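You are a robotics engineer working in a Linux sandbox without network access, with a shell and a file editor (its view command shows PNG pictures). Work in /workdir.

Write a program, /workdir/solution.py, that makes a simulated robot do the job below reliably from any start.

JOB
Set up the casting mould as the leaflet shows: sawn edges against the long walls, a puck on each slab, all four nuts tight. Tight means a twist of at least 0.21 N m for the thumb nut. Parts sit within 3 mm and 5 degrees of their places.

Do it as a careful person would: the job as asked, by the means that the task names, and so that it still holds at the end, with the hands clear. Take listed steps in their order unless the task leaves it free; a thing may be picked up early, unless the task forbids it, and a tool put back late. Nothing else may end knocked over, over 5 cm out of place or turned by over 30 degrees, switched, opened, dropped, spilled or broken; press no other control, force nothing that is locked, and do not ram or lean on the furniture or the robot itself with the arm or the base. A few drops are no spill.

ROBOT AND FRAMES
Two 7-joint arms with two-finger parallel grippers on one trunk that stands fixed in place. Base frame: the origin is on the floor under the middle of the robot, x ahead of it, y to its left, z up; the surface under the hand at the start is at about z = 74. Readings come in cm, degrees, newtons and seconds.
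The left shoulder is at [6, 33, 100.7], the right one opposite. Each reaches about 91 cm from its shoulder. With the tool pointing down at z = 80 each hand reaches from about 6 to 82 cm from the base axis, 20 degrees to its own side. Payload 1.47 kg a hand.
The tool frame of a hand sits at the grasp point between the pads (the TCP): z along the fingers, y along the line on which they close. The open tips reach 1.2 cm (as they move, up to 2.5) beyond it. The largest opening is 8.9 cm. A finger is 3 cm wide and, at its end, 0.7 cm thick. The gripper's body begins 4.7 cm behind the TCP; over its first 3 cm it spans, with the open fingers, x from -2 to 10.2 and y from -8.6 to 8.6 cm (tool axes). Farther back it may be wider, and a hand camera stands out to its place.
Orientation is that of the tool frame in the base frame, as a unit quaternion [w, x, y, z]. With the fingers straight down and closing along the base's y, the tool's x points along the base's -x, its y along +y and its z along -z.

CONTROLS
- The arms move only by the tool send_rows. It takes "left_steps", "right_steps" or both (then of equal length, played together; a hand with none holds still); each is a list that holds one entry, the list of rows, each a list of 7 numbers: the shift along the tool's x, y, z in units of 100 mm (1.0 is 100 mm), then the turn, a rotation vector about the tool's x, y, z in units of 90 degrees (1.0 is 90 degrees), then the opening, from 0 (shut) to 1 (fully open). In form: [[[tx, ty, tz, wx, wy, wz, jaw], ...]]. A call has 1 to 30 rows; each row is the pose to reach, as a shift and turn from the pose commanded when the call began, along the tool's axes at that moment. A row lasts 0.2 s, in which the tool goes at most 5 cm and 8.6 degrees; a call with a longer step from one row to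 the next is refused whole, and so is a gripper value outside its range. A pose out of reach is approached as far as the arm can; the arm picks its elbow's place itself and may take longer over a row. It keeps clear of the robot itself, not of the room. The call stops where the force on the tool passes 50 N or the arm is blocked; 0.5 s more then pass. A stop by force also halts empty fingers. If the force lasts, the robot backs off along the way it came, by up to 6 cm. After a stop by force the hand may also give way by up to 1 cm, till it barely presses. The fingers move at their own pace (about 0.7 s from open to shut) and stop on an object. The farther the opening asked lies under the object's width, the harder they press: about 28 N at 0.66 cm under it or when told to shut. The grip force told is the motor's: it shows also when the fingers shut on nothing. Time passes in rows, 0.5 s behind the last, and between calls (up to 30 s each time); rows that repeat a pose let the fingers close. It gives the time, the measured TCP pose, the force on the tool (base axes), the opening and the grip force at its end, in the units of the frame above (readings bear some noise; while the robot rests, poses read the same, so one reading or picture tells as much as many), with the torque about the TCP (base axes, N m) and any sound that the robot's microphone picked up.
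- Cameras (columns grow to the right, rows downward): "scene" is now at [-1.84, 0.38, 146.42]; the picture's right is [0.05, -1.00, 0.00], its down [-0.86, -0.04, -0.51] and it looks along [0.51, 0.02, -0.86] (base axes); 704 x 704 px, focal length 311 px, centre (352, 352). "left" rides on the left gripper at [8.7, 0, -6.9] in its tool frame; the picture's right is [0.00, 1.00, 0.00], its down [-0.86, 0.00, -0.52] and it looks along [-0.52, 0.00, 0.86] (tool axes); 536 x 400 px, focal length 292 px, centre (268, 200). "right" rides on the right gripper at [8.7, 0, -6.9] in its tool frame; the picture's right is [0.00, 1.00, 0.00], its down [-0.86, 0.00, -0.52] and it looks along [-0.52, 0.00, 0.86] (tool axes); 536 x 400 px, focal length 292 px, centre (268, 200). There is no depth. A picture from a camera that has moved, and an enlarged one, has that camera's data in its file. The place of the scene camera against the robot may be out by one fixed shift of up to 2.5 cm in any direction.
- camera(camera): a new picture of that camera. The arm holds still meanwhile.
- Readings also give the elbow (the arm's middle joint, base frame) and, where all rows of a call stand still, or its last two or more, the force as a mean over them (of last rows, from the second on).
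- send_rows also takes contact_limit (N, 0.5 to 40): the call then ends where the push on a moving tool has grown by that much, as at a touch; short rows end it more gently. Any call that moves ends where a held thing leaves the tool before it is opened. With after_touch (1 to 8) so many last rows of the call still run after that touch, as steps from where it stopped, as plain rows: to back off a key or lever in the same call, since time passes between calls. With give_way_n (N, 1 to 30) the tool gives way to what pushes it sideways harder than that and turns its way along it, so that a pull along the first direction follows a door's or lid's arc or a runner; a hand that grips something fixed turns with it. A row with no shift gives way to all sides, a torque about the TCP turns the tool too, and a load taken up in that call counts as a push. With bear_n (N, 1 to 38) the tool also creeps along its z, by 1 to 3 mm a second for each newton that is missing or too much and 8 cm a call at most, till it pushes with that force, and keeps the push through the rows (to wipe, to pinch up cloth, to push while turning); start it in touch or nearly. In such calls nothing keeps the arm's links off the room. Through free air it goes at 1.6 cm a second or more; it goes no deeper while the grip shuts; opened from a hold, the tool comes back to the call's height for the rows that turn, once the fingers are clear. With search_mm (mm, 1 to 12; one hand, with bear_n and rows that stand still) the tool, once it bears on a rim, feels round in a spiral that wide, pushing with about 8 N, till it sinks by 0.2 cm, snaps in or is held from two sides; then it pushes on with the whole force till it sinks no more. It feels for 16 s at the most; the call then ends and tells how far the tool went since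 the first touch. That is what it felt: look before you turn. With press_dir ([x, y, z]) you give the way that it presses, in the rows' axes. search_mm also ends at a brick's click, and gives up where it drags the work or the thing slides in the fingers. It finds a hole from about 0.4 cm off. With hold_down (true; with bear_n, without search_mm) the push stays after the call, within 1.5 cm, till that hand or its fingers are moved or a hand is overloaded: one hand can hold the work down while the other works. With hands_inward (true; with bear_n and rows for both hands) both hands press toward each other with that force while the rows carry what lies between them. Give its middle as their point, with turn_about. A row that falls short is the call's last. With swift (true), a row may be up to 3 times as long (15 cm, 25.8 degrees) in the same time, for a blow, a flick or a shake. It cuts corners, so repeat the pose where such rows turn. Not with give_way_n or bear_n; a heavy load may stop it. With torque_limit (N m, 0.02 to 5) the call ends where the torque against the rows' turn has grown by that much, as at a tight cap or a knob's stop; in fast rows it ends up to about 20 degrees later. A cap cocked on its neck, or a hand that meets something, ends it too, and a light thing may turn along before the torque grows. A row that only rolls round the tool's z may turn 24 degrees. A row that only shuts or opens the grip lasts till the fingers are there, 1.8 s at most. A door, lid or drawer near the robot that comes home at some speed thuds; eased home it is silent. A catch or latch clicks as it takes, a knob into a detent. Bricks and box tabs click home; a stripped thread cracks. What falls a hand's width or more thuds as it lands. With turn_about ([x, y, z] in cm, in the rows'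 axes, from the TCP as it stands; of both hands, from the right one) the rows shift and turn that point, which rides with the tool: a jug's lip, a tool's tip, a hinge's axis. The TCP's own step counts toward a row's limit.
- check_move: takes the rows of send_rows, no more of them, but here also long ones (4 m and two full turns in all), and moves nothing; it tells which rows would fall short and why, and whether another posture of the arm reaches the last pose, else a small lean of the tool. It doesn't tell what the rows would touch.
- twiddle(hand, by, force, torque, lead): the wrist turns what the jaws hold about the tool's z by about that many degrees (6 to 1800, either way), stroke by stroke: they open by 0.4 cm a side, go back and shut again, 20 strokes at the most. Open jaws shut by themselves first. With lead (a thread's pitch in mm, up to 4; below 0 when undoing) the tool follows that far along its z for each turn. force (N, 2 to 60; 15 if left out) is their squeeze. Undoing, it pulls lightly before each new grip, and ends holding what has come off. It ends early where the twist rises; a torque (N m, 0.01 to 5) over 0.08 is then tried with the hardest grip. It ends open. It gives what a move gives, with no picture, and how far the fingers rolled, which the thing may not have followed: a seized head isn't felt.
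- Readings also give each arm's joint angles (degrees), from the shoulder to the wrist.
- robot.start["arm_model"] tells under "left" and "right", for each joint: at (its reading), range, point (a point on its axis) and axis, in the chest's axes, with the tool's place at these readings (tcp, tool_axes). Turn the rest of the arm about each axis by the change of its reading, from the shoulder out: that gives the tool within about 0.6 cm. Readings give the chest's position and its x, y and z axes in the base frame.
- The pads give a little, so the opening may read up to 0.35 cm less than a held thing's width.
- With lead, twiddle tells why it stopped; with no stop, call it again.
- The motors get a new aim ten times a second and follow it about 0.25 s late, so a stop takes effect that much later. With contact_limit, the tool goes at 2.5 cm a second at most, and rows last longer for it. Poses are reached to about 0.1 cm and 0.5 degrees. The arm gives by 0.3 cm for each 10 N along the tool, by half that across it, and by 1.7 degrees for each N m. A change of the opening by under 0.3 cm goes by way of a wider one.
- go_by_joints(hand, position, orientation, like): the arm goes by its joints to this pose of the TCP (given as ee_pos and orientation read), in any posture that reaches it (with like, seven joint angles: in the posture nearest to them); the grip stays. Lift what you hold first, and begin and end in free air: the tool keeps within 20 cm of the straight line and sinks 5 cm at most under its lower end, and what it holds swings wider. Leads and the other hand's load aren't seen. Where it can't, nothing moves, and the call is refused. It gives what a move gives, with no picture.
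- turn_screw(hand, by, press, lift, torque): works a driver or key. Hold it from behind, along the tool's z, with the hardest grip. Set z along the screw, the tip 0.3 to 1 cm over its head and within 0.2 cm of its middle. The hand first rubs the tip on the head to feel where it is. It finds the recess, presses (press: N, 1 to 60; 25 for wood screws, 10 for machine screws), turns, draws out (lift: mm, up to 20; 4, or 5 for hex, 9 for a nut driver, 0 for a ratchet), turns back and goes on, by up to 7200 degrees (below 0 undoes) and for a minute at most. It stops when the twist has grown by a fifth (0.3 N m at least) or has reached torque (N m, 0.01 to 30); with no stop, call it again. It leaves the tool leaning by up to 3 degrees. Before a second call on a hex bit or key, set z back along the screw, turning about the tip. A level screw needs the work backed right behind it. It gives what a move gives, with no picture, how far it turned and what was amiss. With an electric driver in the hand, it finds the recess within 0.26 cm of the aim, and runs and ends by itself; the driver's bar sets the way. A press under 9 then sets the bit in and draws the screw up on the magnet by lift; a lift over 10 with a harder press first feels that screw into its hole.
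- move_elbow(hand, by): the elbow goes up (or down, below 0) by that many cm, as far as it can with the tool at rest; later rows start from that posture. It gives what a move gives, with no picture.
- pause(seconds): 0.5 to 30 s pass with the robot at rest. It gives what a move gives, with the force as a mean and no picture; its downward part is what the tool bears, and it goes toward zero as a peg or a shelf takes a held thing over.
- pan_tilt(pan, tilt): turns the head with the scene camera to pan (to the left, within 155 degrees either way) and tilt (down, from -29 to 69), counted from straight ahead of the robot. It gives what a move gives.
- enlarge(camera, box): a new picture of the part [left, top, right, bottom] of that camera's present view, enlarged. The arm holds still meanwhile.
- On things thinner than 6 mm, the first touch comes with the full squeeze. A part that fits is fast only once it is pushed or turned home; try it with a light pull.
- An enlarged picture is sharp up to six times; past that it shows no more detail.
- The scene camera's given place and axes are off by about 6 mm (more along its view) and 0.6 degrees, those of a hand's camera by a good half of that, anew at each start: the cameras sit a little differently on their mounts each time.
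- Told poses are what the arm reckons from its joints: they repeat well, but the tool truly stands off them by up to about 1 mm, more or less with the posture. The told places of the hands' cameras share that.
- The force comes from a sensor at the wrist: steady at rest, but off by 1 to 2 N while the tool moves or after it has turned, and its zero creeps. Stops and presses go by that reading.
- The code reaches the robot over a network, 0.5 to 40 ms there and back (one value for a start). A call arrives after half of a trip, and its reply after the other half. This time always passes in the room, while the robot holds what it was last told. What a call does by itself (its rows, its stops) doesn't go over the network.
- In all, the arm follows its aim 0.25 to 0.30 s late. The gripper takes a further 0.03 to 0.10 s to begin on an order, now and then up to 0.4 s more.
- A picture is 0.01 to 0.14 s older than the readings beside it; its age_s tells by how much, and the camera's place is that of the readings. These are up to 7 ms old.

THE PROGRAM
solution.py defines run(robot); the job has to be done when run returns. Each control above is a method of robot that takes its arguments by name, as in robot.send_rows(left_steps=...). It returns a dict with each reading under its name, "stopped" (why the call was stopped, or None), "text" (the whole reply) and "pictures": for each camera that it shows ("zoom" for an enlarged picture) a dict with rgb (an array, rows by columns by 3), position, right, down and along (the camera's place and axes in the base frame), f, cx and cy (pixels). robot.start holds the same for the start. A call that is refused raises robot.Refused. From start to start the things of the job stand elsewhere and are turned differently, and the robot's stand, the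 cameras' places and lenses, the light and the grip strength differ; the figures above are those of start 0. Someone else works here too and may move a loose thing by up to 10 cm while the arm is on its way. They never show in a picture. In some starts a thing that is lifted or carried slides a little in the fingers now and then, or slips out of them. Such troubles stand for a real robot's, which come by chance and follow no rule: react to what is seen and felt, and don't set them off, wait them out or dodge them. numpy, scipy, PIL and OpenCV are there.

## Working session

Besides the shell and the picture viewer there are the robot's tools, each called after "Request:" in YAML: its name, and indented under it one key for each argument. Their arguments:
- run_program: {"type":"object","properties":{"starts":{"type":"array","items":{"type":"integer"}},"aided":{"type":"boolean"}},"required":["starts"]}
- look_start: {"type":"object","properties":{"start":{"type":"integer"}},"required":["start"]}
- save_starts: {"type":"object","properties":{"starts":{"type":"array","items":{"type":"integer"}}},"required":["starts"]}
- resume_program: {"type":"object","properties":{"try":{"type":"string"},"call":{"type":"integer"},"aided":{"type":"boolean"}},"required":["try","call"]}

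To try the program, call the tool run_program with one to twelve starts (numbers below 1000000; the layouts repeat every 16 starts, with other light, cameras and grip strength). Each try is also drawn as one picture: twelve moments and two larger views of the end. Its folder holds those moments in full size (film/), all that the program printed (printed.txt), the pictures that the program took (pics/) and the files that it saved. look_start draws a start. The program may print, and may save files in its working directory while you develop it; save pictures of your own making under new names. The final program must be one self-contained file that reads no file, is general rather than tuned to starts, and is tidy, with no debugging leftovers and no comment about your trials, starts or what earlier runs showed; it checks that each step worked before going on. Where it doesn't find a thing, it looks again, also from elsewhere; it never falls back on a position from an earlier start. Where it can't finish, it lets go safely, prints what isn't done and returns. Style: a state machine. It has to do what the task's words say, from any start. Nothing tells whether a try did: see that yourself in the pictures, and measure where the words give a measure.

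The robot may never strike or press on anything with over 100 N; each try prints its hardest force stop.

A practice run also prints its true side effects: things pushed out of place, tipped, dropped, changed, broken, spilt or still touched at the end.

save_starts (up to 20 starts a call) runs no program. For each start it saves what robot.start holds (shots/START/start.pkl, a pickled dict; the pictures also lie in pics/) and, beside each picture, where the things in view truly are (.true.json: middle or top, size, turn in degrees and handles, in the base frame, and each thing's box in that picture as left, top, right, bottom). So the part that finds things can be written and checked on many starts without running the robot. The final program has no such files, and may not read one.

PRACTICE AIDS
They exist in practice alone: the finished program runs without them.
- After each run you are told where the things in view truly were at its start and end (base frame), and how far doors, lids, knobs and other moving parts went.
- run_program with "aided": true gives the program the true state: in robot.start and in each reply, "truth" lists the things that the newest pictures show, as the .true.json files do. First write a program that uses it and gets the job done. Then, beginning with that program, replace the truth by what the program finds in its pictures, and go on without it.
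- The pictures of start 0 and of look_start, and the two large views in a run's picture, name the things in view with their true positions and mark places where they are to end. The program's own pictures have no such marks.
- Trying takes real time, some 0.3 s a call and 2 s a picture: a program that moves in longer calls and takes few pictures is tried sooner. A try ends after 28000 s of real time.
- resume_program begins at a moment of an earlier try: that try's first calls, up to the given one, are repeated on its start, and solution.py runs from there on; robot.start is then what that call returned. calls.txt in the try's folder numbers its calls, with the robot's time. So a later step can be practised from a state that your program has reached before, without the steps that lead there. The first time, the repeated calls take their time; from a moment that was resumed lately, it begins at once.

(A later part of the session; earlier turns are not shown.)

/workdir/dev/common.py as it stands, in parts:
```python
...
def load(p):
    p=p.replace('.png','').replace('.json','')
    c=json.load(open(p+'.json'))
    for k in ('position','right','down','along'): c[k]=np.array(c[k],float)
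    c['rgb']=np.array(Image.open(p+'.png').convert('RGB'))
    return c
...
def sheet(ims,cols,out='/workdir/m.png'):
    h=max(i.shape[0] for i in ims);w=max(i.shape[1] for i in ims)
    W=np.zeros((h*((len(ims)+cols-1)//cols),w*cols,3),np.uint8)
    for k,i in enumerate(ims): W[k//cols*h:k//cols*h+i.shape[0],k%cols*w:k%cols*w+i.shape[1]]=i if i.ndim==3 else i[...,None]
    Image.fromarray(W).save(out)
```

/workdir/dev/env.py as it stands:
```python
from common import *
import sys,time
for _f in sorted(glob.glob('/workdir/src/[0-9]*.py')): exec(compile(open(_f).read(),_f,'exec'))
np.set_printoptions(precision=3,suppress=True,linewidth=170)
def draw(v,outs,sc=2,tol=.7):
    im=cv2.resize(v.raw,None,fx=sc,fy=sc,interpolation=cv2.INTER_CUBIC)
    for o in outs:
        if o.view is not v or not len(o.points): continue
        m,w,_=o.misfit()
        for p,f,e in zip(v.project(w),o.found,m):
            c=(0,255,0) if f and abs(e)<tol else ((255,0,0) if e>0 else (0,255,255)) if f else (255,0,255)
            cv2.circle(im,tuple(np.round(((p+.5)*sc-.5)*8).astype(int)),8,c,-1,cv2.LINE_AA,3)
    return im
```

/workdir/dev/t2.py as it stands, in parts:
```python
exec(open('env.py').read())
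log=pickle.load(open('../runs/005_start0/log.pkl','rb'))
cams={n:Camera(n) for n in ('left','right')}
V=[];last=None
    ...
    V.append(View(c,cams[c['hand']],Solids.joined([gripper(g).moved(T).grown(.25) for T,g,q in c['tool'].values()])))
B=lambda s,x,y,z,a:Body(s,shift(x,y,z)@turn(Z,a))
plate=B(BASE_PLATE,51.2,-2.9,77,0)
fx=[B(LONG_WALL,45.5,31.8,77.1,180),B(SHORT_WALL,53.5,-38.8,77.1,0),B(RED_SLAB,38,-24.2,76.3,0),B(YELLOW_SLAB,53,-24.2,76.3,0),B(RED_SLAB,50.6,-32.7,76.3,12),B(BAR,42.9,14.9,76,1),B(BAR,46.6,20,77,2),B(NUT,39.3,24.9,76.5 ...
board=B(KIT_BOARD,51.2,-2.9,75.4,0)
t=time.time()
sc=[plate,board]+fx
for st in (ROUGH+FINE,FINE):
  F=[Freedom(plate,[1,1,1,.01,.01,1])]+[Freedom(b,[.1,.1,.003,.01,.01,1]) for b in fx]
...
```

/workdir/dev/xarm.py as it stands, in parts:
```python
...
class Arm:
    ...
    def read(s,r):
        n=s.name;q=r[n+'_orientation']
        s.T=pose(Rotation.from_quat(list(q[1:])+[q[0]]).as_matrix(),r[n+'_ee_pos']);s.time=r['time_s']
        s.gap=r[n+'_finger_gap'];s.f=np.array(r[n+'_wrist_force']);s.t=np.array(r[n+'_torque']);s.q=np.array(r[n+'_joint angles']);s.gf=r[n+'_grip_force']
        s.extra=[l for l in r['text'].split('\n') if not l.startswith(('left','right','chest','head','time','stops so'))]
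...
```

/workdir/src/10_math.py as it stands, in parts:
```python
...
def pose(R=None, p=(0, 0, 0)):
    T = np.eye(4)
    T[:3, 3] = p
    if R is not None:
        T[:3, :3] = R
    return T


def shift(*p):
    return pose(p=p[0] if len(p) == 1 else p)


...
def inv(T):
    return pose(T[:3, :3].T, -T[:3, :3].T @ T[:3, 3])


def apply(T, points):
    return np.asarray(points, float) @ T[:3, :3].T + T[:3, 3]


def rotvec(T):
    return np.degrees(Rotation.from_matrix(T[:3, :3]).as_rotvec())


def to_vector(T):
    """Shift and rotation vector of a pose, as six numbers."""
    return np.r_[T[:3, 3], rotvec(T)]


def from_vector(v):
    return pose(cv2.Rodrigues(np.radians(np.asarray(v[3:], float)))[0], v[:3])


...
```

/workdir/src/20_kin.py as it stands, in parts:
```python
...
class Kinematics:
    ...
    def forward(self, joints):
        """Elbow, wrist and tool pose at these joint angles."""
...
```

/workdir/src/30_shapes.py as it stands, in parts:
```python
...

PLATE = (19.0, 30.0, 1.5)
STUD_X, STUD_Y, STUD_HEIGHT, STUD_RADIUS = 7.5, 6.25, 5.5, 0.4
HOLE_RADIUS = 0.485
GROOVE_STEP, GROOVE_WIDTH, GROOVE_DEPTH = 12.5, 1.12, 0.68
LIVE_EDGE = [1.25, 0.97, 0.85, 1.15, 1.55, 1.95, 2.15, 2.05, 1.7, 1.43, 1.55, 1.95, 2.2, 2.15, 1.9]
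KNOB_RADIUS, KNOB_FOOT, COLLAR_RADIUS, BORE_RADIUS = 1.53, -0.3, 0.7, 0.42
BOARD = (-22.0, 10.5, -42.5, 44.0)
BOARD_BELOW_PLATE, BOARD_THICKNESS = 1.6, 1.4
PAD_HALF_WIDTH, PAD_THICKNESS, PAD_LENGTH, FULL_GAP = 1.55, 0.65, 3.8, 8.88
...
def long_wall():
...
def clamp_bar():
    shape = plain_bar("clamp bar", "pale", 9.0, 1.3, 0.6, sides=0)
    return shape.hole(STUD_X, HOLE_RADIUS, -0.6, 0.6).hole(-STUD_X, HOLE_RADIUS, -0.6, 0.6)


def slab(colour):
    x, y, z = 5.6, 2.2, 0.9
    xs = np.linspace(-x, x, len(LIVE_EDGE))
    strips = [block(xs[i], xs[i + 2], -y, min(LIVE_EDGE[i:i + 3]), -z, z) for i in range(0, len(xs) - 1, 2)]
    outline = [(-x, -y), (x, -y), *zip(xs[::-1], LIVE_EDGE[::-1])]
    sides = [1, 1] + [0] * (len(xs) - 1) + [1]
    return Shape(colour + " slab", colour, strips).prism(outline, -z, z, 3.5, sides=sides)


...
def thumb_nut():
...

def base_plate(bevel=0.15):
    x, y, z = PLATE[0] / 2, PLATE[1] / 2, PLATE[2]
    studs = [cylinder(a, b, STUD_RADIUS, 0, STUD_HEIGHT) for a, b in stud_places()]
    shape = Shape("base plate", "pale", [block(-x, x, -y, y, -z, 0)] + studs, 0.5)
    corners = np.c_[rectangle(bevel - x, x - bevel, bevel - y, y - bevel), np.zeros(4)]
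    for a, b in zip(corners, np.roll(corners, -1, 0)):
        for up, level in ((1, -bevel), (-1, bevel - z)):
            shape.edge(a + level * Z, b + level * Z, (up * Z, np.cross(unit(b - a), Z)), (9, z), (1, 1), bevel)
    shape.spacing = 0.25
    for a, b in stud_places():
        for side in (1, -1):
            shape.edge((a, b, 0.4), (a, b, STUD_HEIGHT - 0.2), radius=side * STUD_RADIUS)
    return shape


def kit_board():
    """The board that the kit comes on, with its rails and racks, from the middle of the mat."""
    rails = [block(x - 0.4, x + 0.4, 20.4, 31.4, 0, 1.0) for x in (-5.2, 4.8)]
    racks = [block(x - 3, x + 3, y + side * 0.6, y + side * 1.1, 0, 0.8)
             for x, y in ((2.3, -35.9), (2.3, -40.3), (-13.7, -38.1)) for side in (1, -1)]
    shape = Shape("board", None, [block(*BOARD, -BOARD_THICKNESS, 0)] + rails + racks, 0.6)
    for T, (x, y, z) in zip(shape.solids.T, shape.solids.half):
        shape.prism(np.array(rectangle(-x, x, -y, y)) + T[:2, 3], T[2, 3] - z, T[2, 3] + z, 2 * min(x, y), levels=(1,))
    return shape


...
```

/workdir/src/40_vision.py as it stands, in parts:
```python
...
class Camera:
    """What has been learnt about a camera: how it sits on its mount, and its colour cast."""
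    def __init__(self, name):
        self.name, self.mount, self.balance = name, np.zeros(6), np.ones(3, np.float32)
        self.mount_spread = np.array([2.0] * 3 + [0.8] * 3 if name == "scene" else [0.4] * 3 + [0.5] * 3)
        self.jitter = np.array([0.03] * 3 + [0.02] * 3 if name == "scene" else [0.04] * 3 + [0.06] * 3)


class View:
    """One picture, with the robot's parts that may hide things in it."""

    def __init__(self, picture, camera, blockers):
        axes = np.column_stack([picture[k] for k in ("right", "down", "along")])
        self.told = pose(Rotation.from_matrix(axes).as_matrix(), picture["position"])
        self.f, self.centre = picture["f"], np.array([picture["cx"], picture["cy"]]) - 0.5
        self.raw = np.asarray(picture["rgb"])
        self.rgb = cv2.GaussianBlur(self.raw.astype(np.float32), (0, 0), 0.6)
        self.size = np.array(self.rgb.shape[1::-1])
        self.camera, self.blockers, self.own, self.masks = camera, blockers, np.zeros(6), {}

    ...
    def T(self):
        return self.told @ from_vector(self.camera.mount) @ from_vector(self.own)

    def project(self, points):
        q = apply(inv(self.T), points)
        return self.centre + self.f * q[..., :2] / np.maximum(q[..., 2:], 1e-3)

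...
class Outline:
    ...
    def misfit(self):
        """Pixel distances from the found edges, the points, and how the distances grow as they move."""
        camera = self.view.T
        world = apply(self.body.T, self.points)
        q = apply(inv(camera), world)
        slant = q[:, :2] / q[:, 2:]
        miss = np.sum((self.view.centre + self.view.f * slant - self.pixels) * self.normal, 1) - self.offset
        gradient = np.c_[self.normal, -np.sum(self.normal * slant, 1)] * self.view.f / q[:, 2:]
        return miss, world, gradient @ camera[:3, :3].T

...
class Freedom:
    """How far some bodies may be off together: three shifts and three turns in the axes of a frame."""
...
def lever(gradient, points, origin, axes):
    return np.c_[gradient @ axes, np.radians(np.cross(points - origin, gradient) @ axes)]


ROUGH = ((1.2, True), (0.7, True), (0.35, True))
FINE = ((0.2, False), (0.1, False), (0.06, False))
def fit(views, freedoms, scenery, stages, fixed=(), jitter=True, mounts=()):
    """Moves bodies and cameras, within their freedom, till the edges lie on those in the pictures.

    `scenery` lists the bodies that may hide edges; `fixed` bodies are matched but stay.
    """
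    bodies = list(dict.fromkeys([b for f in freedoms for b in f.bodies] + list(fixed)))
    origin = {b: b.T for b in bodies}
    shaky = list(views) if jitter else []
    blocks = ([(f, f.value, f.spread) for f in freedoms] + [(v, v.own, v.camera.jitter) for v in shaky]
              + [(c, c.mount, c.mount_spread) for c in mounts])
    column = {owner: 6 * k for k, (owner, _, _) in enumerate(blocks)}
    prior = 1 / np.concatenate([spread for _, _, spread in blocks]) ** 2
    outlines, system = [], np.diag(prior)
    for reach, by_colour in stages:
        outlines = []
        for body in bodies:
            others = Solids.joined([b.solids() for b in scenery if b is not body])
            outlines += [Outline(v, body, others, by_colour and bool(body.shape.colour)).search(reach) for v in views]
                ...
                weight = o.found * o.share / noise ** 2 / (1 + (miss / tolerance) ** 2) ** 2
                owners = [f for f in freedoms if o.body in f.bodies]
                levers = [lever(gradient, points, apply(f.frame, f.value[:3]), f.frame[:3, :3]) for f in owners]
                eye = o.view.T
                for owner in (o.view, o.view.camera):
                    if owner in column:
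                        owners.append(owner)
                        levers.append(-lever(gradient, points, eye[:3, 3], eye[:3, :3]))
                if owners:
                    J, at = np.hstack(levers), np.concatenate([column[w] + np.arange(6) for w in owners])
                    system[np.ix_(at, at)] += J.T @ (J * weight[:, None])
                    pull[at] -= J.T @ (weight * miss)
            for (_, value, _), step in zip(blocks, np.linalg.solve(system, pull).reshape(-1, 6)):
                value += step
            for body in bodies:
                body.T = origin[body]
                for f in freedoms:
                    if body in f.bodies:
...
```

View /workdir/m.png

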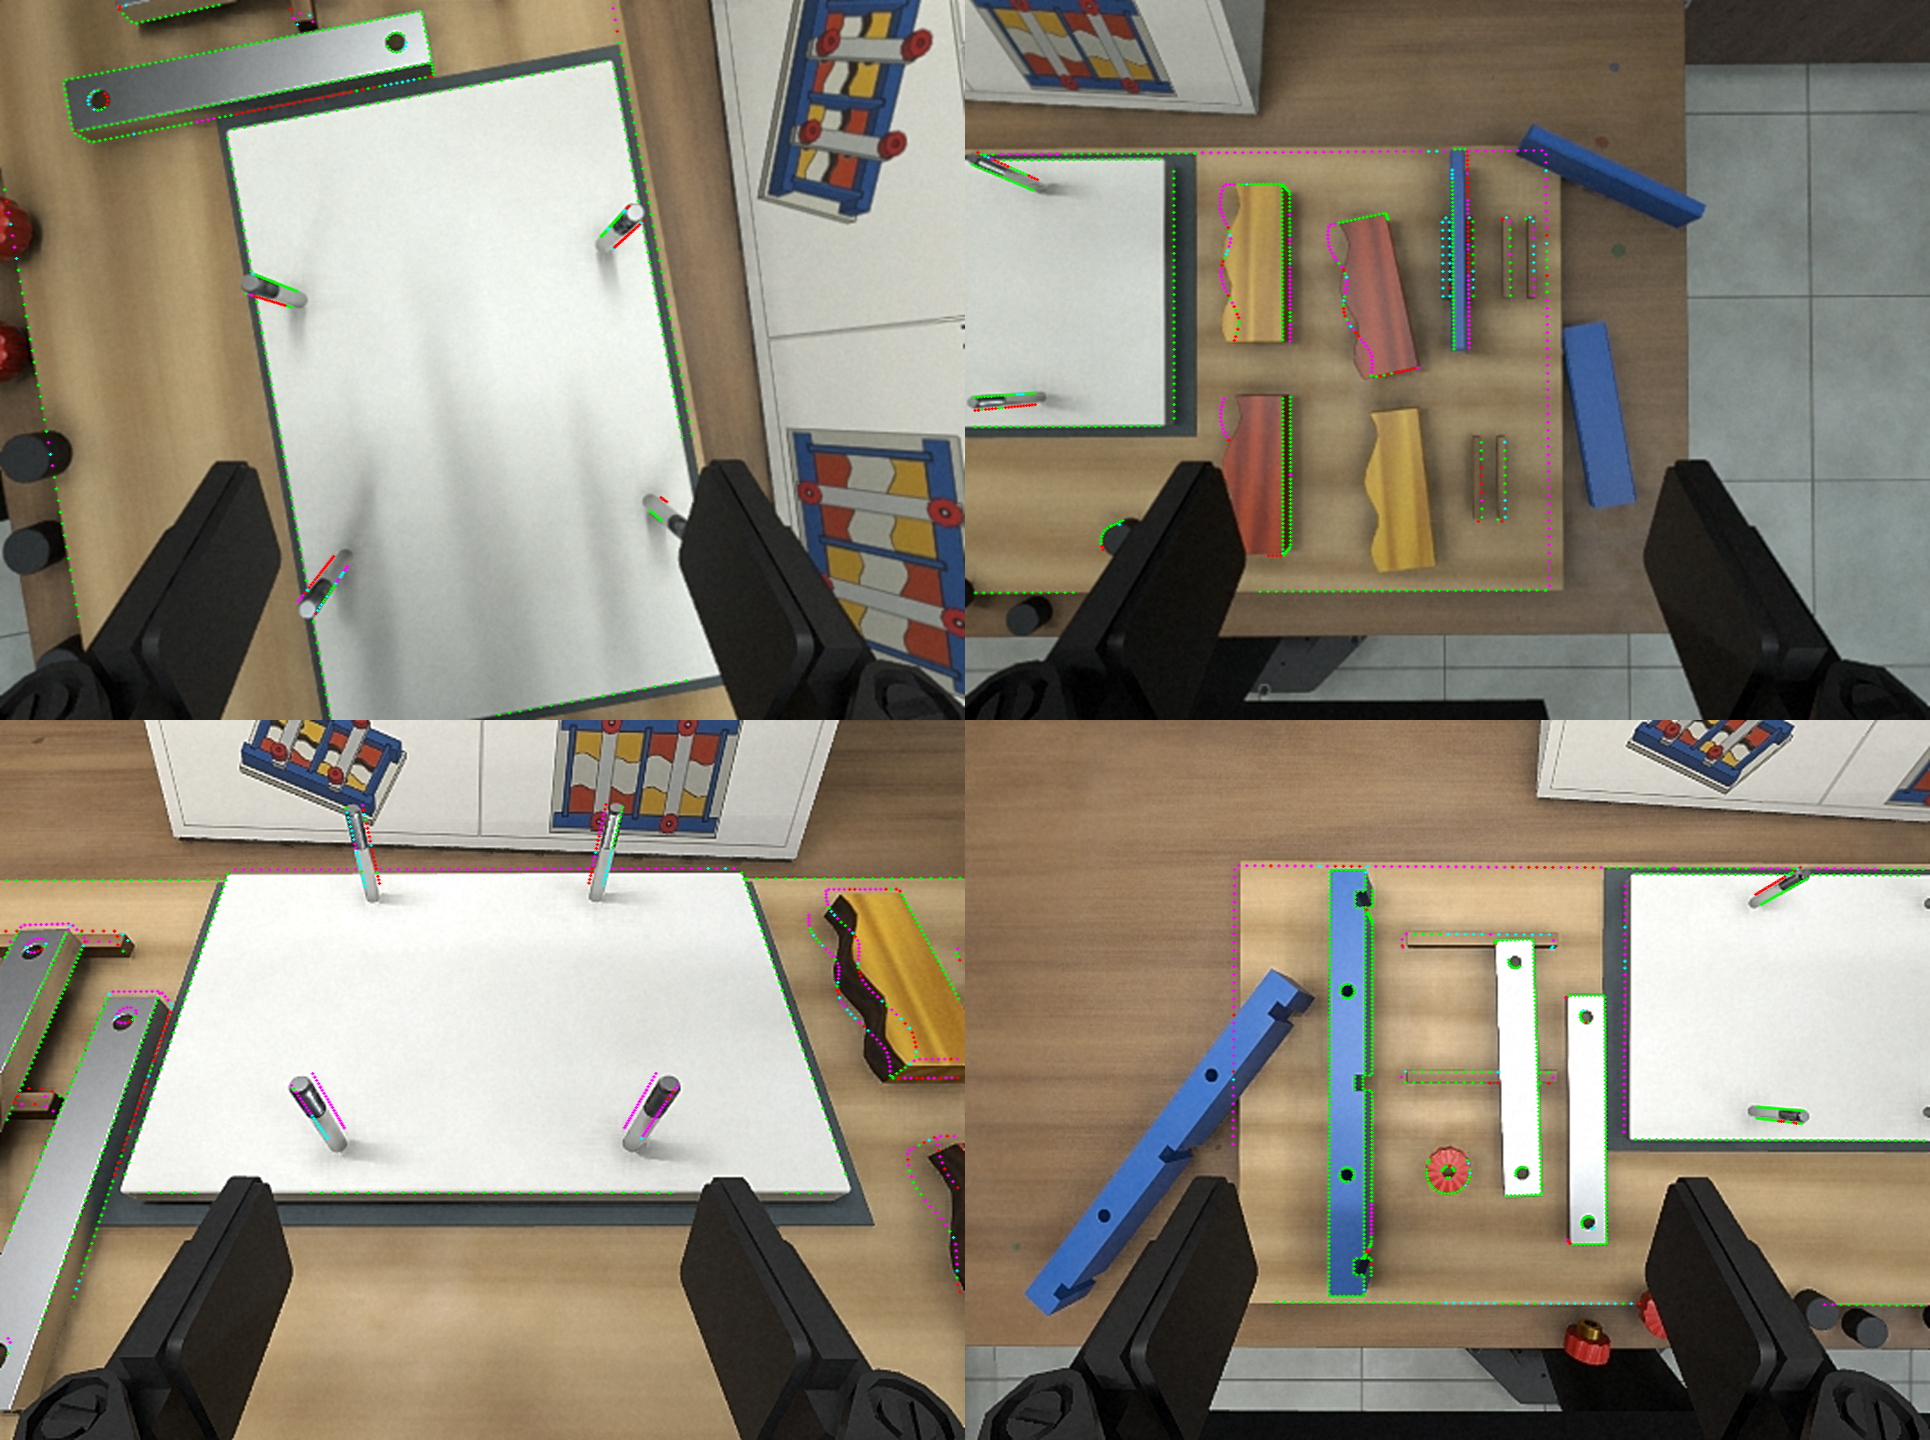

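```bash
cd /workdir/dev; python3 - <<'E'
import re
p='../src/30_shapes.py';s=open(p).read()
s=s.replace("[1.25, 0.97, 0.85, 1.15, 1.55, 1.95, 2.15, 2.05, 1.7, 1.43, 1.55, 1.95, 2.2, 2.15, 1.9]","[1.9, 2.15, 2.2, 1.95, 1.55, 1.43, 1.7, 2.05, 2.15, 1.95, 1.55, 1.15, 0.85, 0.97, 1.25]")
s=s.replace("BOARD = (-22.0, 10.5, -42.5, 44.0)","BOARD = (-22.0, 10.6, -43.2, 43.6)").replace("PLATE = (19.0, 30.0, 1.5)","PLATE = (19.0, 30.0, 1.2)")
open(p,'w').write(s)
E
cat > shapefit.py <<'E'
def shapefit(V,mkF,sc,cams,P,build,iters=4,stages=FINE,fixed=()):
    """P: dict name->value; build(P)-> dict shapename->Shape"""
    for it in range(iters):
        S=build(P)
        for b in list(sc)+list(fixed): b.shape=S.get(b.shape.name,b.shape)
        F=mkF();outs=fit(V,F,sc,stages if it<iters-2 else FINE[1:],mounts=cams,fixed=fixed)
        blocks=[(f,f.value,f.spread) for f in F]+[(v,v.own,v.camera.jitter) for v in V]+[(c,c.mount,c.mount_spread) for c in cams]
        col={o:6*k for k,(o,_,_) in enumerate(blocks)};n=6*len(blocks);names=list(P)
        pr=np.r_[1/np.concatenate([s for _,_,s in blocks])**2,np.full(len(P),1/.15**2)]
        H=np.diag(pr);g=-pr*np.r_[np.concatenate([v for _,v,_ in blocks]),np.zeros(len(P))]
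        D=[build({**P,k:P[k]+1e-5}) for k in names]
        for o in outs:
            m,w,gr=o.misfit();J=np.zeros((len(m),len(pr)));noise=np.hypot(.25,.01*o.scale)
            wt=o.found*o.share/noise**2/(1+(m/(2 if it<iters-2 else .8))**2)**2
            for f in F:
                if o.body in f.bodies: J[:,col[f]:col[f]+6]=lever(gr,w,apply(f.frame,f.value[:3]),f.frame[:3,:3])
            for x in (o.view,o.view.camera):
                if x in col: J[:,col[x]:col[x]+6]=-lever(gr,w,o.view.T[:3,3],o.view.T[:3,:3])
            nm=o.body.shape.name
            if nm in S:
              for k,d in enumerate(D):
                if len(d[nm].rows)!=len(S[nm].rows): continue
                dp=(d[nm].point-S[nm].point)[o.index]/1e-5@o.body.T[:3,:3].T
                dr=(np.abs(d[nm].radius)-np.abs(S[nm].radius))[o.index]/1e-5
                J[:,n+k]=np.sum(dp*gr,1)+dr*np.linalg.norm(gr,axis=1)
            H+=J.T@(J*wt[:,None]);g-=J.T@(wt*m)
        x=np.linalg.solve(H,g);sd=np.sqrt(np.diag(np.linalg.inv(H)))
        for (o,v,_),st in zip(blocks,x[:n].reshape(-1,6)):
            if isinstance(o,Freedom):
                for b in o.bodies: b.T=o.frame@from_vector(st)@inv(o.frame)@b.T
            else: v+=st
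        for k,nm in enumerate(names): P[nm]+=x[n+k]
    print(' '.join(f'{nm}={P[nm]:.3f}({sd[n+k]*1000:.0f})' for k,nm in enumerate(names)))
    return outs
E
cat > t3.py <<'E'
__name__='x'
exec(open('t2.py').read());exec(open('shapefit.py').read())
P=dict(px=19.01,py=30.01,pz=1.2,bev=.15,STUD_X=7.5,STUD_Y=6.25,STUD_RADIUS=.4,HOLE_RADIUS=.485,GROOVE_STEP=12.5,GROOVE_WIDTH=1.12,GROOVE_DEPTH=.68,KNOB_RADIUS=1.53,BORE_RADIUS=.42,b0=-22,b1=10.6,b2=-43.2,b3=43.6)
P.update({f'e{i}':e for i,e in enumerate(LIVE_EDGE)})
def build(P):
    g=globals();g.update({k:v for k,v in P.items() if k.isupper()});g['PLATE']=(P['px'],P['py'],P['pz']);g['BOARD']=[P[f'b{i}'] for i in range(4)];g['LIVE_EDGE']=[P[f'e{i}'] for i in range(15)]
    return {s.name:s for s in (base_plate(P['bev']),long_wall(),clamp_bar(),slab('red'),slab('yellow'),thumb_nut(),kit_board())}
for v in V: v.own[:]=0
plate.T=shift(51.2,-2.9,76.9)
mk=lambda:[Freedom(plate,[1,1,1,.01,.01,1])]+[Freedom(b,[.1,.1,.003,.01,.01,1]) for b in fx]+[Freedom(board,[1,1,.003,.01,.01,.01])]
outs=shapefit(V,mk,sc,list(cams.values()),P,build,6,((.35,False),)+FINE)
for b in sc[:7]: print(b.shape.name,to_vector(b.T))
for c in cams.values(): print(c.mount)
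for v in V: print(v.camera.name,v.T[:3,:3]@v.own[:3],v.T[:3,:3]@v.own[3:])
sheet([draw(V[i],outs,1.8) for i in (5,7,13,15)],2)
E
time python3 t3.py
```

```text
px=19.071(6) py=30.120(10) pz=1.530(32) bev=0.192(26) STUD_X=7.434(2) STUD_Y=6.283(2) STUD_RADIUS=0.386(1) HOLE_RADIUS=0.476(3) GROOVE_STEP=12.556(11) GROOVE_WIDTH=1.146(11) GROOVE_DEPTH=0.702(6) KNOB_RADIUS=1.599(3) BORE_RADIUS=0.470(5) b0=-22.249(7) b1=10.360(5) b2=-43.109(23) b3=43.605(13) e0=1.768(11) e1=2.055(9) e2=2.147(9) e3=1.841(9) e4=1.444(9) e5=1.346(8) e6=1.650(8) e7=1.949(8) e8=2.044(8) e9=1.852(8) e10=1.462(7) e11=1.067(7) e12=0.764(7) e13=0.846(8) e14=1.190(9)
base plate [51.045 -2.907 77.111 -0.008  0.015 -0.025]
board [51.278 -2.886 75.392 -0.074 -0.005 -0.01 ]
long wall [  45.537   32.04    77.108    0.006    0.003 -179.986]
short wall [ 53.465 -38.953  77.117   0.017  -0.004   0.151]
red slab [ 37.969 -24.184  76.292  -0.019  -0.006  -0.152]
yellow slab [ 53.035 -24.199  76.274  -0.09   -0.013   0.029]
red slab [ 50.579 -32.694  76.33   -0.02   -0.011  11.742]
[-0.055  0.032 -0.198  0.009 -0.17  -0.035]
[ 0.129  0.083  0.154  0.472 -0.208  0.153]
right [-0.039  0.127  0.024] [ 0.003  0.008 -0.015]
right [0.019 0.018 0.021] [ 0.184  0.032 -0.038]
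right [-0.002  0.104 -0.027] [0.007 0.074 0.034]
right [-0.008  0.052 -0.013] [0.161 0.035 0.055]
right [-0.008  0.089 -0.024] [0.038 0.019 0.006]
right [-0.052 -0.034 -0.01 ] [0.107 0.011 0.016]
right [ 0.001 -0.084 -0.05 ] [0.028 0.112 0.044]
right [-0.053 -0.058  0.016] [-0.042  0.065 -0.026]
left [ 0.007 -0.056 -0.041] [-0.028  0.029  0.028]
left [ 0.004 -0.076  0.004] [-0.018  0.07   0.005]
left [ 0.006 -0.1    0.026] [ 0.031 -0.007  0.042]
left [ 0.021 -0.078 -0.054] [ 0.071  0.102 -0.033]
left [ 0.055 -0.058 -0.062] [0.065 0.077 0.084]
left [-0.014 -0.023 -0.05 ] [ 0.02   0.017 -0.031]
left [0.026 0.013 0.011] [ 0.045 -0.036 -0.026]
left [0.009 0.086 0.013] [-0.035 -0.095  0.027]
left [0.002 0.055 0.134] [ 0.017 -0.081  0.   ]
left [ 0.03   0.025 -0.035] [ 0.043 -0.041 -0.007]
real	0m47.598s
user	0m36.194s
sys	0m0.536s
```

View /workdir/m.png

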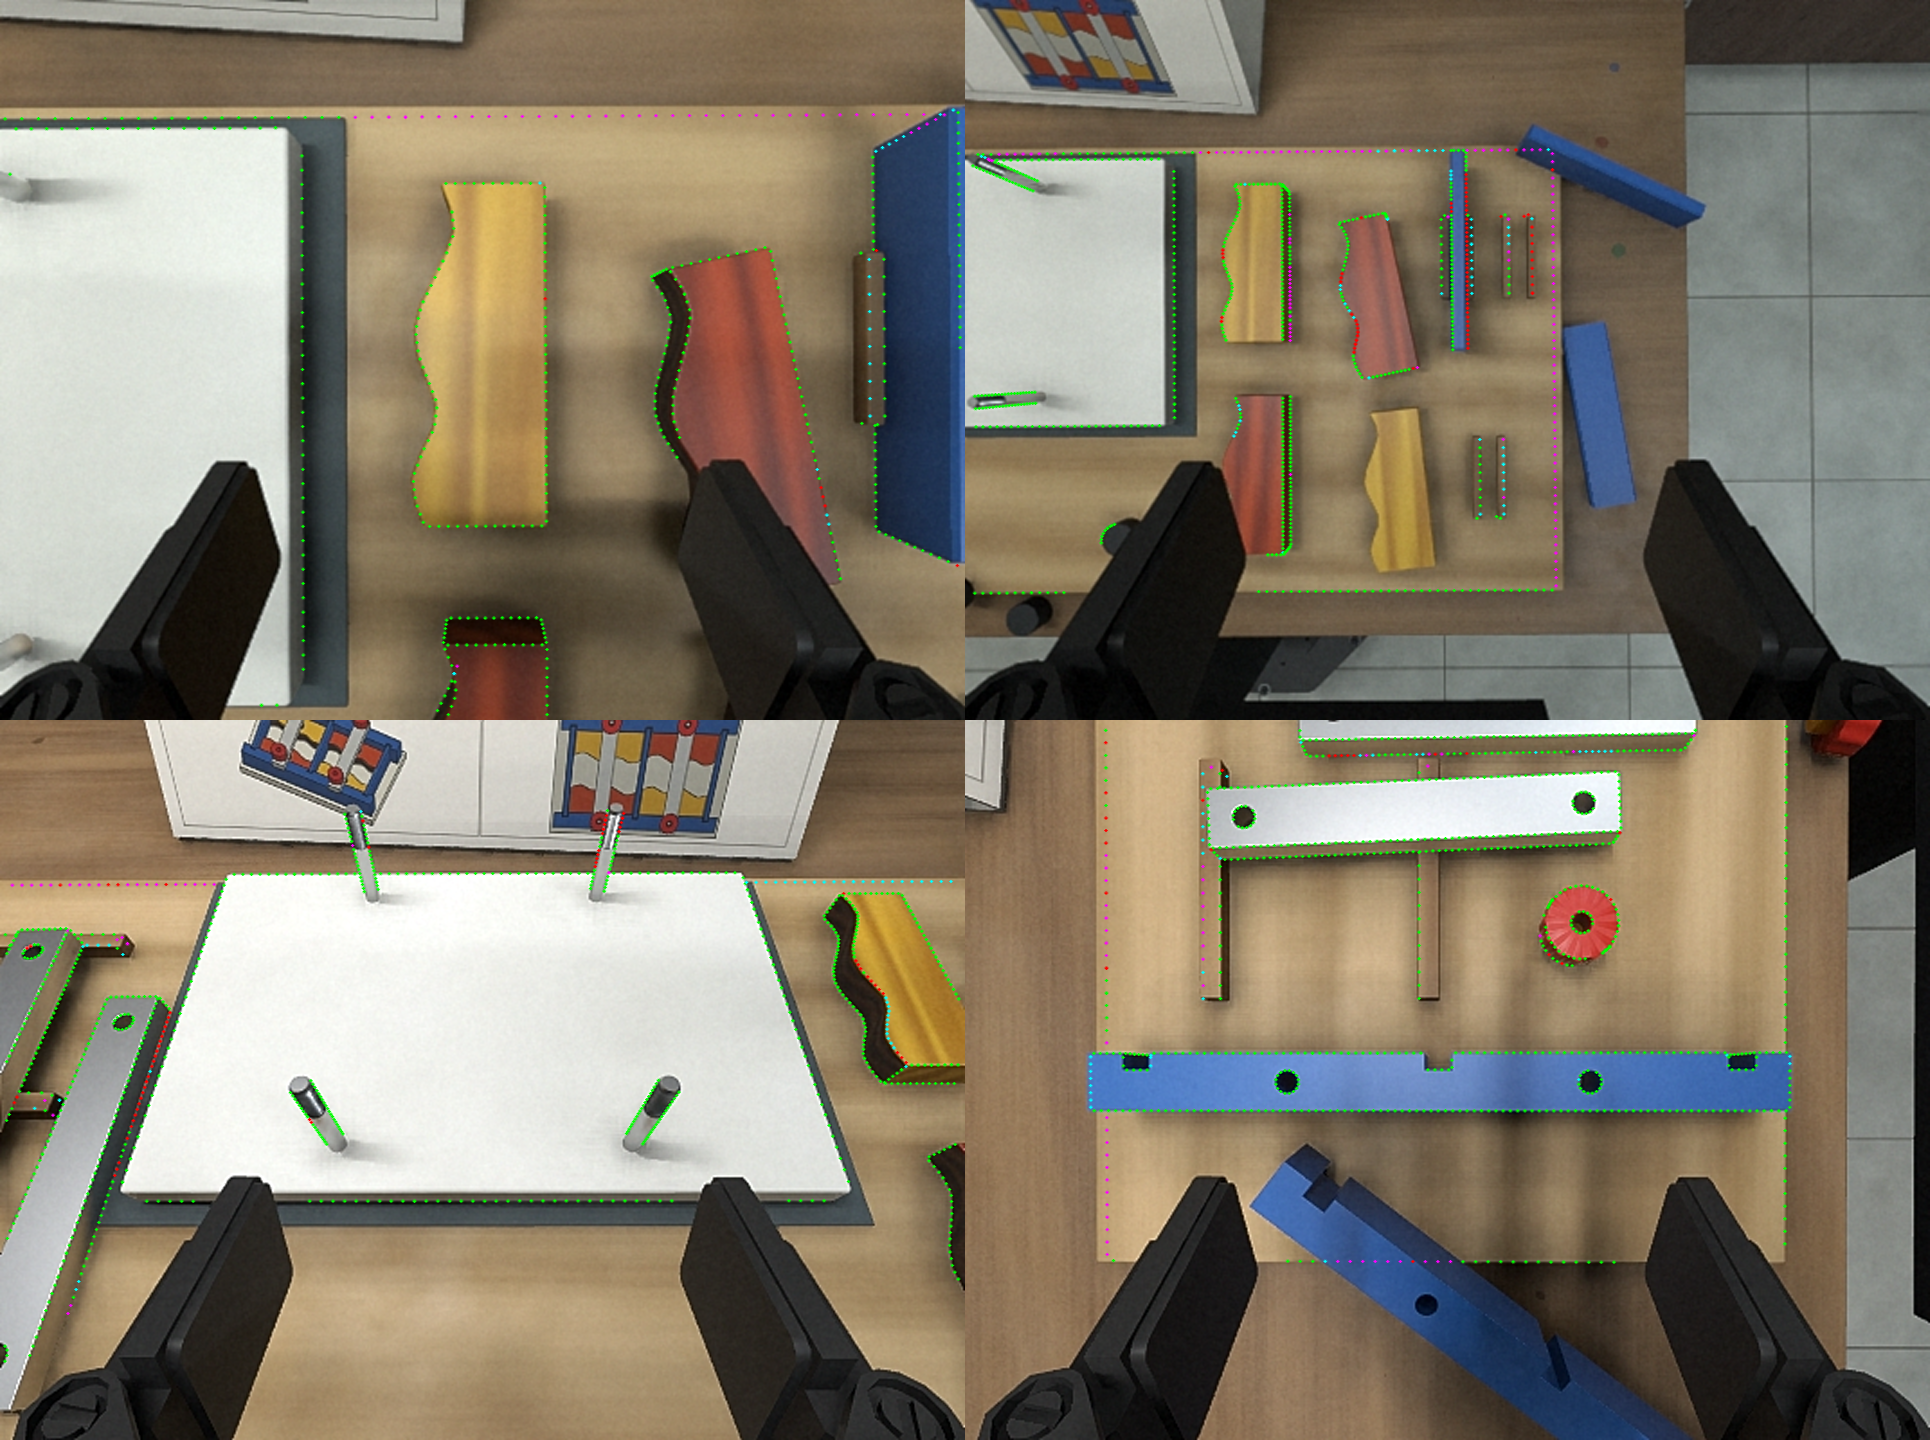

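```bash
cd /workdir/dev; python3 - <<'E'
p='../src/30_shapes.py';s=open(p).read()
s=s.replace("[1.9, 2.15, 2.2, 1.95, 1.55, 1.43, 1.7, 2.05, 2.15, 1.95, 1.55, 1.15, 0.85, 0.97, 1.25]","[1.78, 2.07, 2.16, 1.86, 1.46, 1.36, 1.66, 1.96, 2.06, 1.86, 1.47, 1.08, 0.78, 0.86, 1.19]").replace("5.6, 2.2, 0.9","5.6, 2.19, 0.9")
s=s.replace("BOARD = (-22.0, 10.6, -43.2, 43.6)","BOARD = (-22.0, 11.0, -44.0, 44.0)").replace("PLATE = (19.0, 30.0, 1.2)","PLATE = (19.0, 30.0, 1.5)").replace("7.5, 6.25, 5.5, 0.4","7.4, 6.25, 5.5, 0.39").replace("0.485","0.475").replace("12.5, 1.12, 0.68","12.5, 1.15, 0.7").replace("1.53, -0.3, 0.7, 0.42","1.58, -0.3, 0.7, 0.46").replace("= 1.6, 1.4","= 1.7, 1.4").replace("(-5.2, 4.8)","(-5, 5)").replace("20.4, 31.4","20.5, 31.5").replace("((2.3, -35.9), (2.3, -40.3), (-13.7, -38.1))","((2.5, -35.8), (2.5, -40.3), (-13.5, -38.0))").replace("bevel=0.15","bevel=0.18")
open(p,'w').write(s)
p='../src/40_vision.py';s=open(p).read()
s=s.replace("""        self.jitter = np""","""        self.lens, self.lens_spread = np.zeros(6), np.array([0.02, 0.03, 0.01, 0.02, 0.02, 0.01])
        self.jitter = np""")
s=s.replace("""

class View:""","""
    def warps(self, slant):
        square = np.sum(slant * slant, -1, keepdims=True).clip(0, 3)
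        return np.stack([slant, slant * square, slant * square ** 2, 0 * slant + [1, 0], 0 * slant + [0, 1], slant * [1, -1]], -1)


class View:""")
s=s.replace("""        return self.centre + self.f * q[..., :2] / np.maximum(q[..., 2:], 1e-3)""","""        slant = q[..., :2] / np.maximum(q[..., 2:], 1e-3)
        return self.centre + self.f * (slant + self.camera.warps(slant) @ self.camera.lens)""")
s=s.replace("(self.view.centre + self.view.f * slant - self.pixels)","(self.view.project(world) - self.pixels)")
s=s.replace("""        return miss, world""","""        self.lens_lever = self.view.f * np.einsum("nk,nkj->nj", self.normal, self.view.camera.warps(slant))
        return miss, world""")
s=s.replace("for c in mounts])","for c in mounts] + [(c.name, c.lens, c.lens_spread) for c in mounts])")
s=s.replace("""                if owners:
""","""                if o.view.camera in column:
                    owners.append(o.view.camera.name)
                    levers.append(o.lens_lever)
                if owners:
""")
open(p,'w').write(s)
E
cat > t4.py <<'E'
__name__='x'
exec(open('t2.py').read().replace("51.2,-2.9,77,","51,-3,77.1,").replace("51.2,-2.9,75.4","51,-3,75.4").replace("V=[];","\nfor c in cams.values(): c.lens_spread*=np.array(eval(sys.argv[1]))+1e-5\nV=[];").replace("(ROUGH+FINE,FINE)","(ROUGH+FINE,FINE,FINE)"))
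for b in sc[:6]: print(b.shape.name,to_vector(b.T))
for c in cams.values(): print(c.mount,c.lens*100)
o=np.array([np.r_[v.T[:3,:3]@v.own[:3],v.T[:3,:3]@v.own[3:]] for v in V]);print('own rms',np.sqrt((o**2).mean(0)))
m=np.concatenate([o.misfit()[0][o.found] for o in outs]);print('median',np.median(abs(m)),len(m))
if len(sys.argv)>2: print(o)
E
python3 t4.py [0,0,0,0,0,0] & python3 t4.py [1,1,1,1,1,1] > b.txt; wait; cat b.txt; python3 t4.py [1,1,0,0,0,0] 1
```

```text
base plate [51.034 -2.913 77.175 -0.    -0.014 -0.009]
board [51.012 -2.97  75.386 -0.005 -0.027 -0.005]
long wall [  45.482   32.01    77.098   -0.002    0.001 -179.952]
short wall [ 53.452 -38.92   77.101   0.002   0.001   0.142]
red slab [ 37.975 -24.143  76.311  -0.003  -0.011  -0.065]
yellow slab [ 53.031 -24.121  76.293  -0.011  -0.005   0.05 ]
[-0.031  0.042 -0.173  0.037 -0.174 -0.06 ] [ 0. -0. -0. -0. -0.  0.]
[ 0.092  0.111  0.152  0.503 -0.187  0.123] [-0. -0. -0. -0.  0. -0.]
own rms [0.03  0.055 0.045 0.068 0.052 0.035]
median 0.16071535355371713 12299
base plate [51.061 -2.901 77.18   0.006 -0.022 -0.011]
board [51.043 -2.955 75.387 -0.002 -0.015 -0.008]
long wall [  45.498   32.038   77.097   -0.002    0.    -179.952]
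short wall [ 53.482 -38.907  77.101   0.002   0.001   0.139]
red slab [ 38.    -24.134  76.311  -0.003  -0.009  -0.008]
yellow slab [ 53.056 -24.11   76.294  -0.01   -0.005   0.055]
[-0.051  0.092 -0.188  0.028 -0.201 -0.057] [-0.095  0.213 -0.201 -0.07   0.076  0.026]
[ 0.08   0.097  0.175  0.512 -0.185  0.124] [-0.098 -0.007 -0.063 -0.048 -0.001 -0.004]
own rms [0.062 0.056 0.048 0.072 0.063 0.037]
median 0.16542439186671815 12086
base plate [51.035 -2.912 77.169  0.001 -0.016 -0.009]
board [51.011 -2.971 75.386 -0.005 -0.028 -0.004]
long wall [  45.484   32.01    77.098   -0.003    0.001 -179.952]
short wall [ 53.458 -38.921  77.101   0.002   0.001   0.145]
red slab [ 37.975 -24.147  76.311  -0.003  -0.01   -0.056]
yellow slab [ 53.032 -24.126  76.292  -0.012  -0.005   0.061]
[-0.032  0.038 -0.162  0.03  -0.174 -0.06 ] [-0.01  -0.055 -0.    -0.    -0.     0.   ]
[ 0.088  0.105  0.184  0.496 -0.178  0.12 ] [-0.079 -0.102 -0.    -0.    -0.    -0.   ]
own rms [0.03  0.054 0.046 0.071 0.052 0.037]
median 0.16116335184123262 12307
[[-0.044  0.093 -0.002  0.016 -0.003 -0.027]
 [ 0.047  0.01  -0.002  0.191  0.055 -0.049]
 [-0.042  0.05  -0.044  0.037  0.043 -0.001]
 [-0.011  0.078 -0.037  0.153 -0.01   0.051]
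 [ 0.007  0.049 -0.022  0.076 -0.014 -0.018]
 [-0.034  0.022  0.02   0.079  0.041  0.046]
 [-0.003 -0.048  0.033  0.005  0.11   0.07 ]
 [-0.019  0.008  0.022 -0.057  0.074 -0.002]
 [-0.022 -0.047 -0.042 -0.008 -0.011  0.011]
 [ 0.02  -0.072  0.004  0.007  0.084 -0.021]
 [-0.033 -0.092  0.038  0.041 -0.031  0.032]
 [ 0.02  -0.095 -0.051  0.074  0.055 -0.04 ]
 [ 0.067 -0.027 -0.031  0.026  0.075  0.079]
 [ 0.03  -0.02  -0.046  0.043  0.041 -0.005]
 [ 0.023 -0.006  0.03   0.058  0.001 -0.016]
 [ 0.003  0.056  0.001 -0.037 -0.035  0.033]
 [-0.015  0.031  0.143  0.014 -0.055  0.014]
 [ 0.006  0.007 -0.037  0.017 -0.045  0.004]]
```

```bash
cd /workdir/dev; python3 - <<'E'
p='../src/40_vision.py';s=open(p).read()
s=s.replace("""        self.lens, self.lens_spread = np.zeros(6), np.array([0.02, 0.03, 0.01, 0.02, 0.02, 0.01])
""","""        self.sag, self.sag_spread = np.zeros(6), np.full(6, 0.12)
""")
a=s.index("\n    def warps");b=s.index("\n\nclass View")
s=s[:a]+s[b:]
s=s.replace("""        slant = q[..., :2] / np.maximum(q[..., 2:], 1e-3)
        return self.centre + self.f * (slant + self.camera.warps(slant) @ self.camera.lens)""","""        return self.centre + self.f * q[..., :2] / np.maximum(q[..., 2:], 1e-3)""")
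s=s.replace("(self.view.project(world) - self.pixels)","(self.view.centre + self.view.f * slant - self.pixels)")
s=s.replace("""        self.lens_lever = self.view.f * np.einsum("nk,nkj->nj", self.normal, self.view.camera.warps(slant))
""","")
s=s.replace("c.lens, c.lens_spread","c.sag, c.sag_spread").replace("levers.append(o.lens_lever)","levers.append(levers[-1] @ o.view.joints)")
s=s.replace("from_vector(self.own)","from_vector(self.own + self.joints @ self.camera.sag)")
s=s.replace("camera, blockers):","camera, blockers, joints=np.zeros((6, 6))):").replace("        self.size = np","        self.joints = joints\n        self.size = np")
open(p,'w').write(s)
E
cat > t4.py <<'E'
__name__='x'
pre='''
st=pickle.load(open('../shots/0/start.pkl','rb'))
def jac(h,q,Tc):
    k=Kinematics(st['arm_model'][h],st['chest position']);T0=k.forward(q)[2];M=inv(T0)@Tc
    return np.array([to_vector(inv(Tc)@k.forward(q+.01*np.eye(7)[i])[2]@M)/.01 for i in range(6)]).T
V=[];'''
exec(open('t2.py').read().replace("51.2,-2.9,77,","51,-3,77.1,").replace("51.2,-2.9,75.4","51,-3,75.4").replace("V=[];",pre).replace("B=lambda","    V[-1].joints=jac(c['hand'],c['tool'][c['hand']][2],V[-1].told)\nB=lambda").replace("(ROUGH+FINE,FINE)","(ROUGH+FINE,FINE,FINE)"))
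for b in sc[:6]: print(b.shape.name,to_vector(b.T))
for c in cams.values(): print(c.mount,c.sag)
o=np.array([np.r_[v.T[:3,:3]@v.own[:3],v.T[:3,:3]@v.own[3:]] for v in V]);print('own rms',np.sqrt((o**2).mean(0)))
m=np.concatenate([o.misfit()[0][o.found] for o in outs]);print('median',np.median(abs(m)),len(m))
print(o)
E
python3 t4.py
```

```text
base plate [51.028 -2.86  77.181  0.012 -0.007 -0.014]
board [51.007 -2.908 75.387  0.007 -0.014 -0.01 ]
long wall [  45.471   32.079   77.099   -0.002    0.001 -179.955]
short wall [ 53.452 -38.857  77.101   0.002   0.001   0.161]
red slab [ 37.968 -24.086  76.31   -0.002  -0.009  -0.065]
yellow slab [ 53.023 -24.066  76.293  -0.01   -0.004   0.053]
[-0.051  0.125 -0.281  0.094 -0.204 -0.101] [ 0.121  0.097 -0.114  0.01  -0.042 -0.039]
[ 0.115  0.127  0.151  0.497 -0.149  0.177] [ 0.11   0.067 -0.016 -0.029  0.078 -0.047]
own rms [0.049 0.033 0.046 0.059 0.055 0.037]
median 0.16487482411108703 12075
[[ 0.013  0.072  0.003 -0.06  -0.072 -0.033]
 [ 0.032 -0.003  0.006  0.147  0.063 -0.025]
 [ 0.005  0.015 -0.013  0.006 -0.021 -0.022]
 [ 0.017  0.007 -0.023  0.015 -0.03   0.035]
 [ 0.022  0.006 -0.017 -0.008 -0.014 -0.034]
 [-0.017  0.013 -0.01  -0.008  0.019  0.042]
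 [ 0.005 -0.034  0.02   0.059  0.085  0.066]
 [-0.029 -0.002  0.027 -0.063  0.081 -0.021]
 [ 0.052 -0.007 -0.061  0.003 -0.053  0.031]
 [ 0.032 -0.063 -0.005  0.076  0.034 -0.005]
 [-0.019 -0.052  0.035 -0.045 -0.027  0.043]
 [ 0.022 -0.031 -0.062  0.095 -0.002 -0.008]
 [ 0.054  0.021 -0.039  0.032  0.077  0.095]
 [-0.169 -0.023  0.011  0.045  0.084  0.014]
 [ 0.049  0.045  0.019  0.064 -0.061  0.011]
 [-0.021  0.035 -0.032 -0.071 -0.062  0.01 ]
 [-0.034 -0.001  0.14  -0.004 -0.052 -0.019]
 [-0.016 -0.021 -0.065 -0.001 -0.046 -0.018]]
```

```bash
cd /workdir/dev; python3 - <<'E'
p='../src/40_vision.py';s=open(p).read()
s=s.replace("""        self.sag, self.sag_spread = np.zeros(6), np.full(6, 0.12)
""","")
s=s.replace(" + [(c.name, c.sag, c.sag_spread) for c in mounts]","")
s=s.replace("""                if o.view.camera in column:
                    owners.append(o.view.camera.name)
                    levers.append(levers[-1] @ o.view.joints)
""","")
s=s.replace("from_vector(self.own + self.joints @ self.camera.sag)","from_vector(self.own)")
s=s.replace("camera, blockers, joints=np.zeros((6, 6))):","camera, blockers):").replace("        self.joints = joints\n","").replace("[0.04] * 3 + [0.06] * 3","[0.06] * 3 + [0.08] * 3")
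open(p,'w').write(s)
exec(open('env.py').read())
log=pickle.load(open('../runs/005_start0/log.pkl','rb'))
st=pickle.load(open('../shots/0/start.pkl','rb'))
for c in log[:10]:
    h=c['hand'];T,g,q=c['tool'][h];v=View(c,Camera(h),None);k=Kinematics(st['arm_model'][h],st['chest position'])
    N=pose(np.array([[0,1,0],[-.8556,0,-.5176],[-.5176,0,.8556]]).T,[8.7,0,-6.96])
    print(to_vector(inv(T)@v.told@inv(N)),to_vector(inv(k.forward(q)[2])@v.told@inv(N)),c['age_s'])
E
```

```text
[ 0.083  0.04  -0.001 -0.082 -0.001  0.032] [ 0.03   0.002 -0.025 -0.067  0.032 -0.005] 0.116
[ 0.038  0.036 -0.055 -0.062 -0.078 -0.02 ] [ 0.036 -0.034 -0.011 -0.009 -0.113 -0.037] 0.099
[ 0.05   0.039 -0.063 -0.187  0.15   0.059] [ 0.056  0.063 -0.005 -0.141  0.073  0.044] 0.096
[-0.072 -0.042 -0.074  0.069 -0.037  0.052] [-0.129 -0.025 -0.077  0.04  -0.055  0.134] 0.112
[-0.024  0.065 -0.058 -0.067  0.044  0.116] [-0.02   0.088 -0.065 -0.065  0.006  0.122] 0.095
[ 0.094  0.02  -0.008 -0.107 -0.024 -0.006] [ 0.106  0.045 -0.004 -0.133  0.086 -0.027] 0.114
[ 0.102  0.021 -0.004 -0.11  -0.029 -0.011] [ 0.114  0.046  0.    -0.136  0.08  -0.032] 0.098
[ 0.102  0.022 -0.004 -0.115 -0.029 -0.014] [ 0.114  0.047  0.    -0.141  0.08  -0.035] 0.095
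[ 0.089  0.023 -0.047 -0.137  0.119 -0.033] [ 0.066  0.02  -0.023 -0.105  0.054  0.098] 0.096
[ 0.095 -0.009 -0.021 -0.228  0.022  0.037] [ 0.042  0.007 -0.022 -0.146  0.008  0.022] 0.108
```

```bash
cd /workdir/dev; python3 - <<'E'
exec(open('env.py').read())
np.set_printoptions(precision=2)
N=pose(np.array([[0,1,0],[-.8556,0,-.5176],[-.5176,0,.8556]]).T,[8.7,0,-6.96])
for f in ('005','004'):
  log=pickle.load(open(f'../runs/{f}_start0/log.pkl','rb'));last=None
  for c in log[:22] if f=='005' else log[6:11]:
    h=c['hand'];T=c['tool'][h][0];v=View(c,Camera(h),None)
    if f=='004': T=pose(c['tool'][h][1],T)
    if last is not None and np.allclose(last,c['position'],atol=.05): continue
    last=c['position']
    print(h[0],T[:3,3].round(),T[:3,0].round(1),v.told[:3,3]-(T@N)[:3,3],rotvec(v.told@inv(T@N)))
E
```

```text
r [47. -3. 92.] [0.9 0.  0.5] [ 0.07 -0.03  0.04] [-0.05  0.   -0.07]
r [51. -5. 92.] [0.2 0.8 0.5] [0.03 0.01 0.06] [-0.09 -0.05 -0.01]
r [51. -3. 90.] [ 1.  0. -0.] [ 0.03 -0.03  0.08] [-0.19 -0.15 -0.06]
r [51. -3. 90.] [-1.   0.2  0. ] [ 0.06 -0.04  0.07] [-0.07 -0.02 -0.05]
r [51. -3. 90.] [-0.  1. -0.] [ 0.07 -0.03  0.06] [ 0.04 -0.07 -0.12]
r [ 49. -24.  84.] [0.9 0.  0.5] [ 0.08 -0.01  0.05] [-0.09  0.02 -0.05]
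r [ 47. -33.  84.] [0.9 0.  0.5] [ 0.03 -0.    0.09] [-0.13 -0.12 -0.04]
r [ 42. -38. 104.] [ 0.9 -0.   0.5] [0.07 0.03 0.07] [-0.18 -0.02 -0.15]
l [47. -3. 92.] [0.9 0.  0.5] [-0.05  0.13 -0.01] [-0.1  -0.1  -0.08]
l [51. -1. 92.] [ 0.1 -0.8  0.5] [-0.02  0.13 -0.03] [-0.1  -0.04  0.04]
l [51. -3. 90.] [1. 0. 0.] [-0.08  0.14 -0.01] [-0.16 -0.1  -0.08]
l [51. -3. 90.] [-1.  -0.2 -0. ] [-0.02  0.15  0.02] [-0.14 -0.02 -0.06]
l [51. -3. 90.] [ 0. -1.  0.] [-0.06  0.14 -0.03] [-0.09  0.   -0.04]
l [37. -3. 87.] [ 0.5 -0.   0.9] [-0.04  0.12 -0.03] [-0.08 -0.05 -0.02]
l [ 42.  25. 104.] [0.9 0.  0.5] [-0.08  0.12 -0.02] [-0.08 -0.14 -0.12]
l [45. 36. 90.] [-0.  -0.9  0.5] [-0.03  0.12 -0.01] [-0.11 -0.07 -0.11]
r [ 45. -14.  97.] [ 0.  -0.3  0.9] [0.06 0.03 0.07] [-0.05 -0.06 -0.01]
l [47. -3. 92.] [0.9 0.  0.5] [-0.02  0.14 -0.03] [-0.07 -0.06  0.01]
l [50. -3. 90.] [ 0. -1. -0.] [-0.03  0.15  0.  ] [-0.11  0.03 -0.1 ]
l [50. -3. 90.] [-1. -0. -0.] [-0.02  0.1  -0.02] [-0.11  0.04 -0.03]
l [42. 32. 92.] [-0.  -0.9  0.5] [-0.03  0.14 -0.04] [-0.12 -0.02 -0.06]
l [45. 35. 83.] [-0.  -0.9  0.5] [-0.05  0.14 -0.03] [-0.17  0.   -0.09]
```

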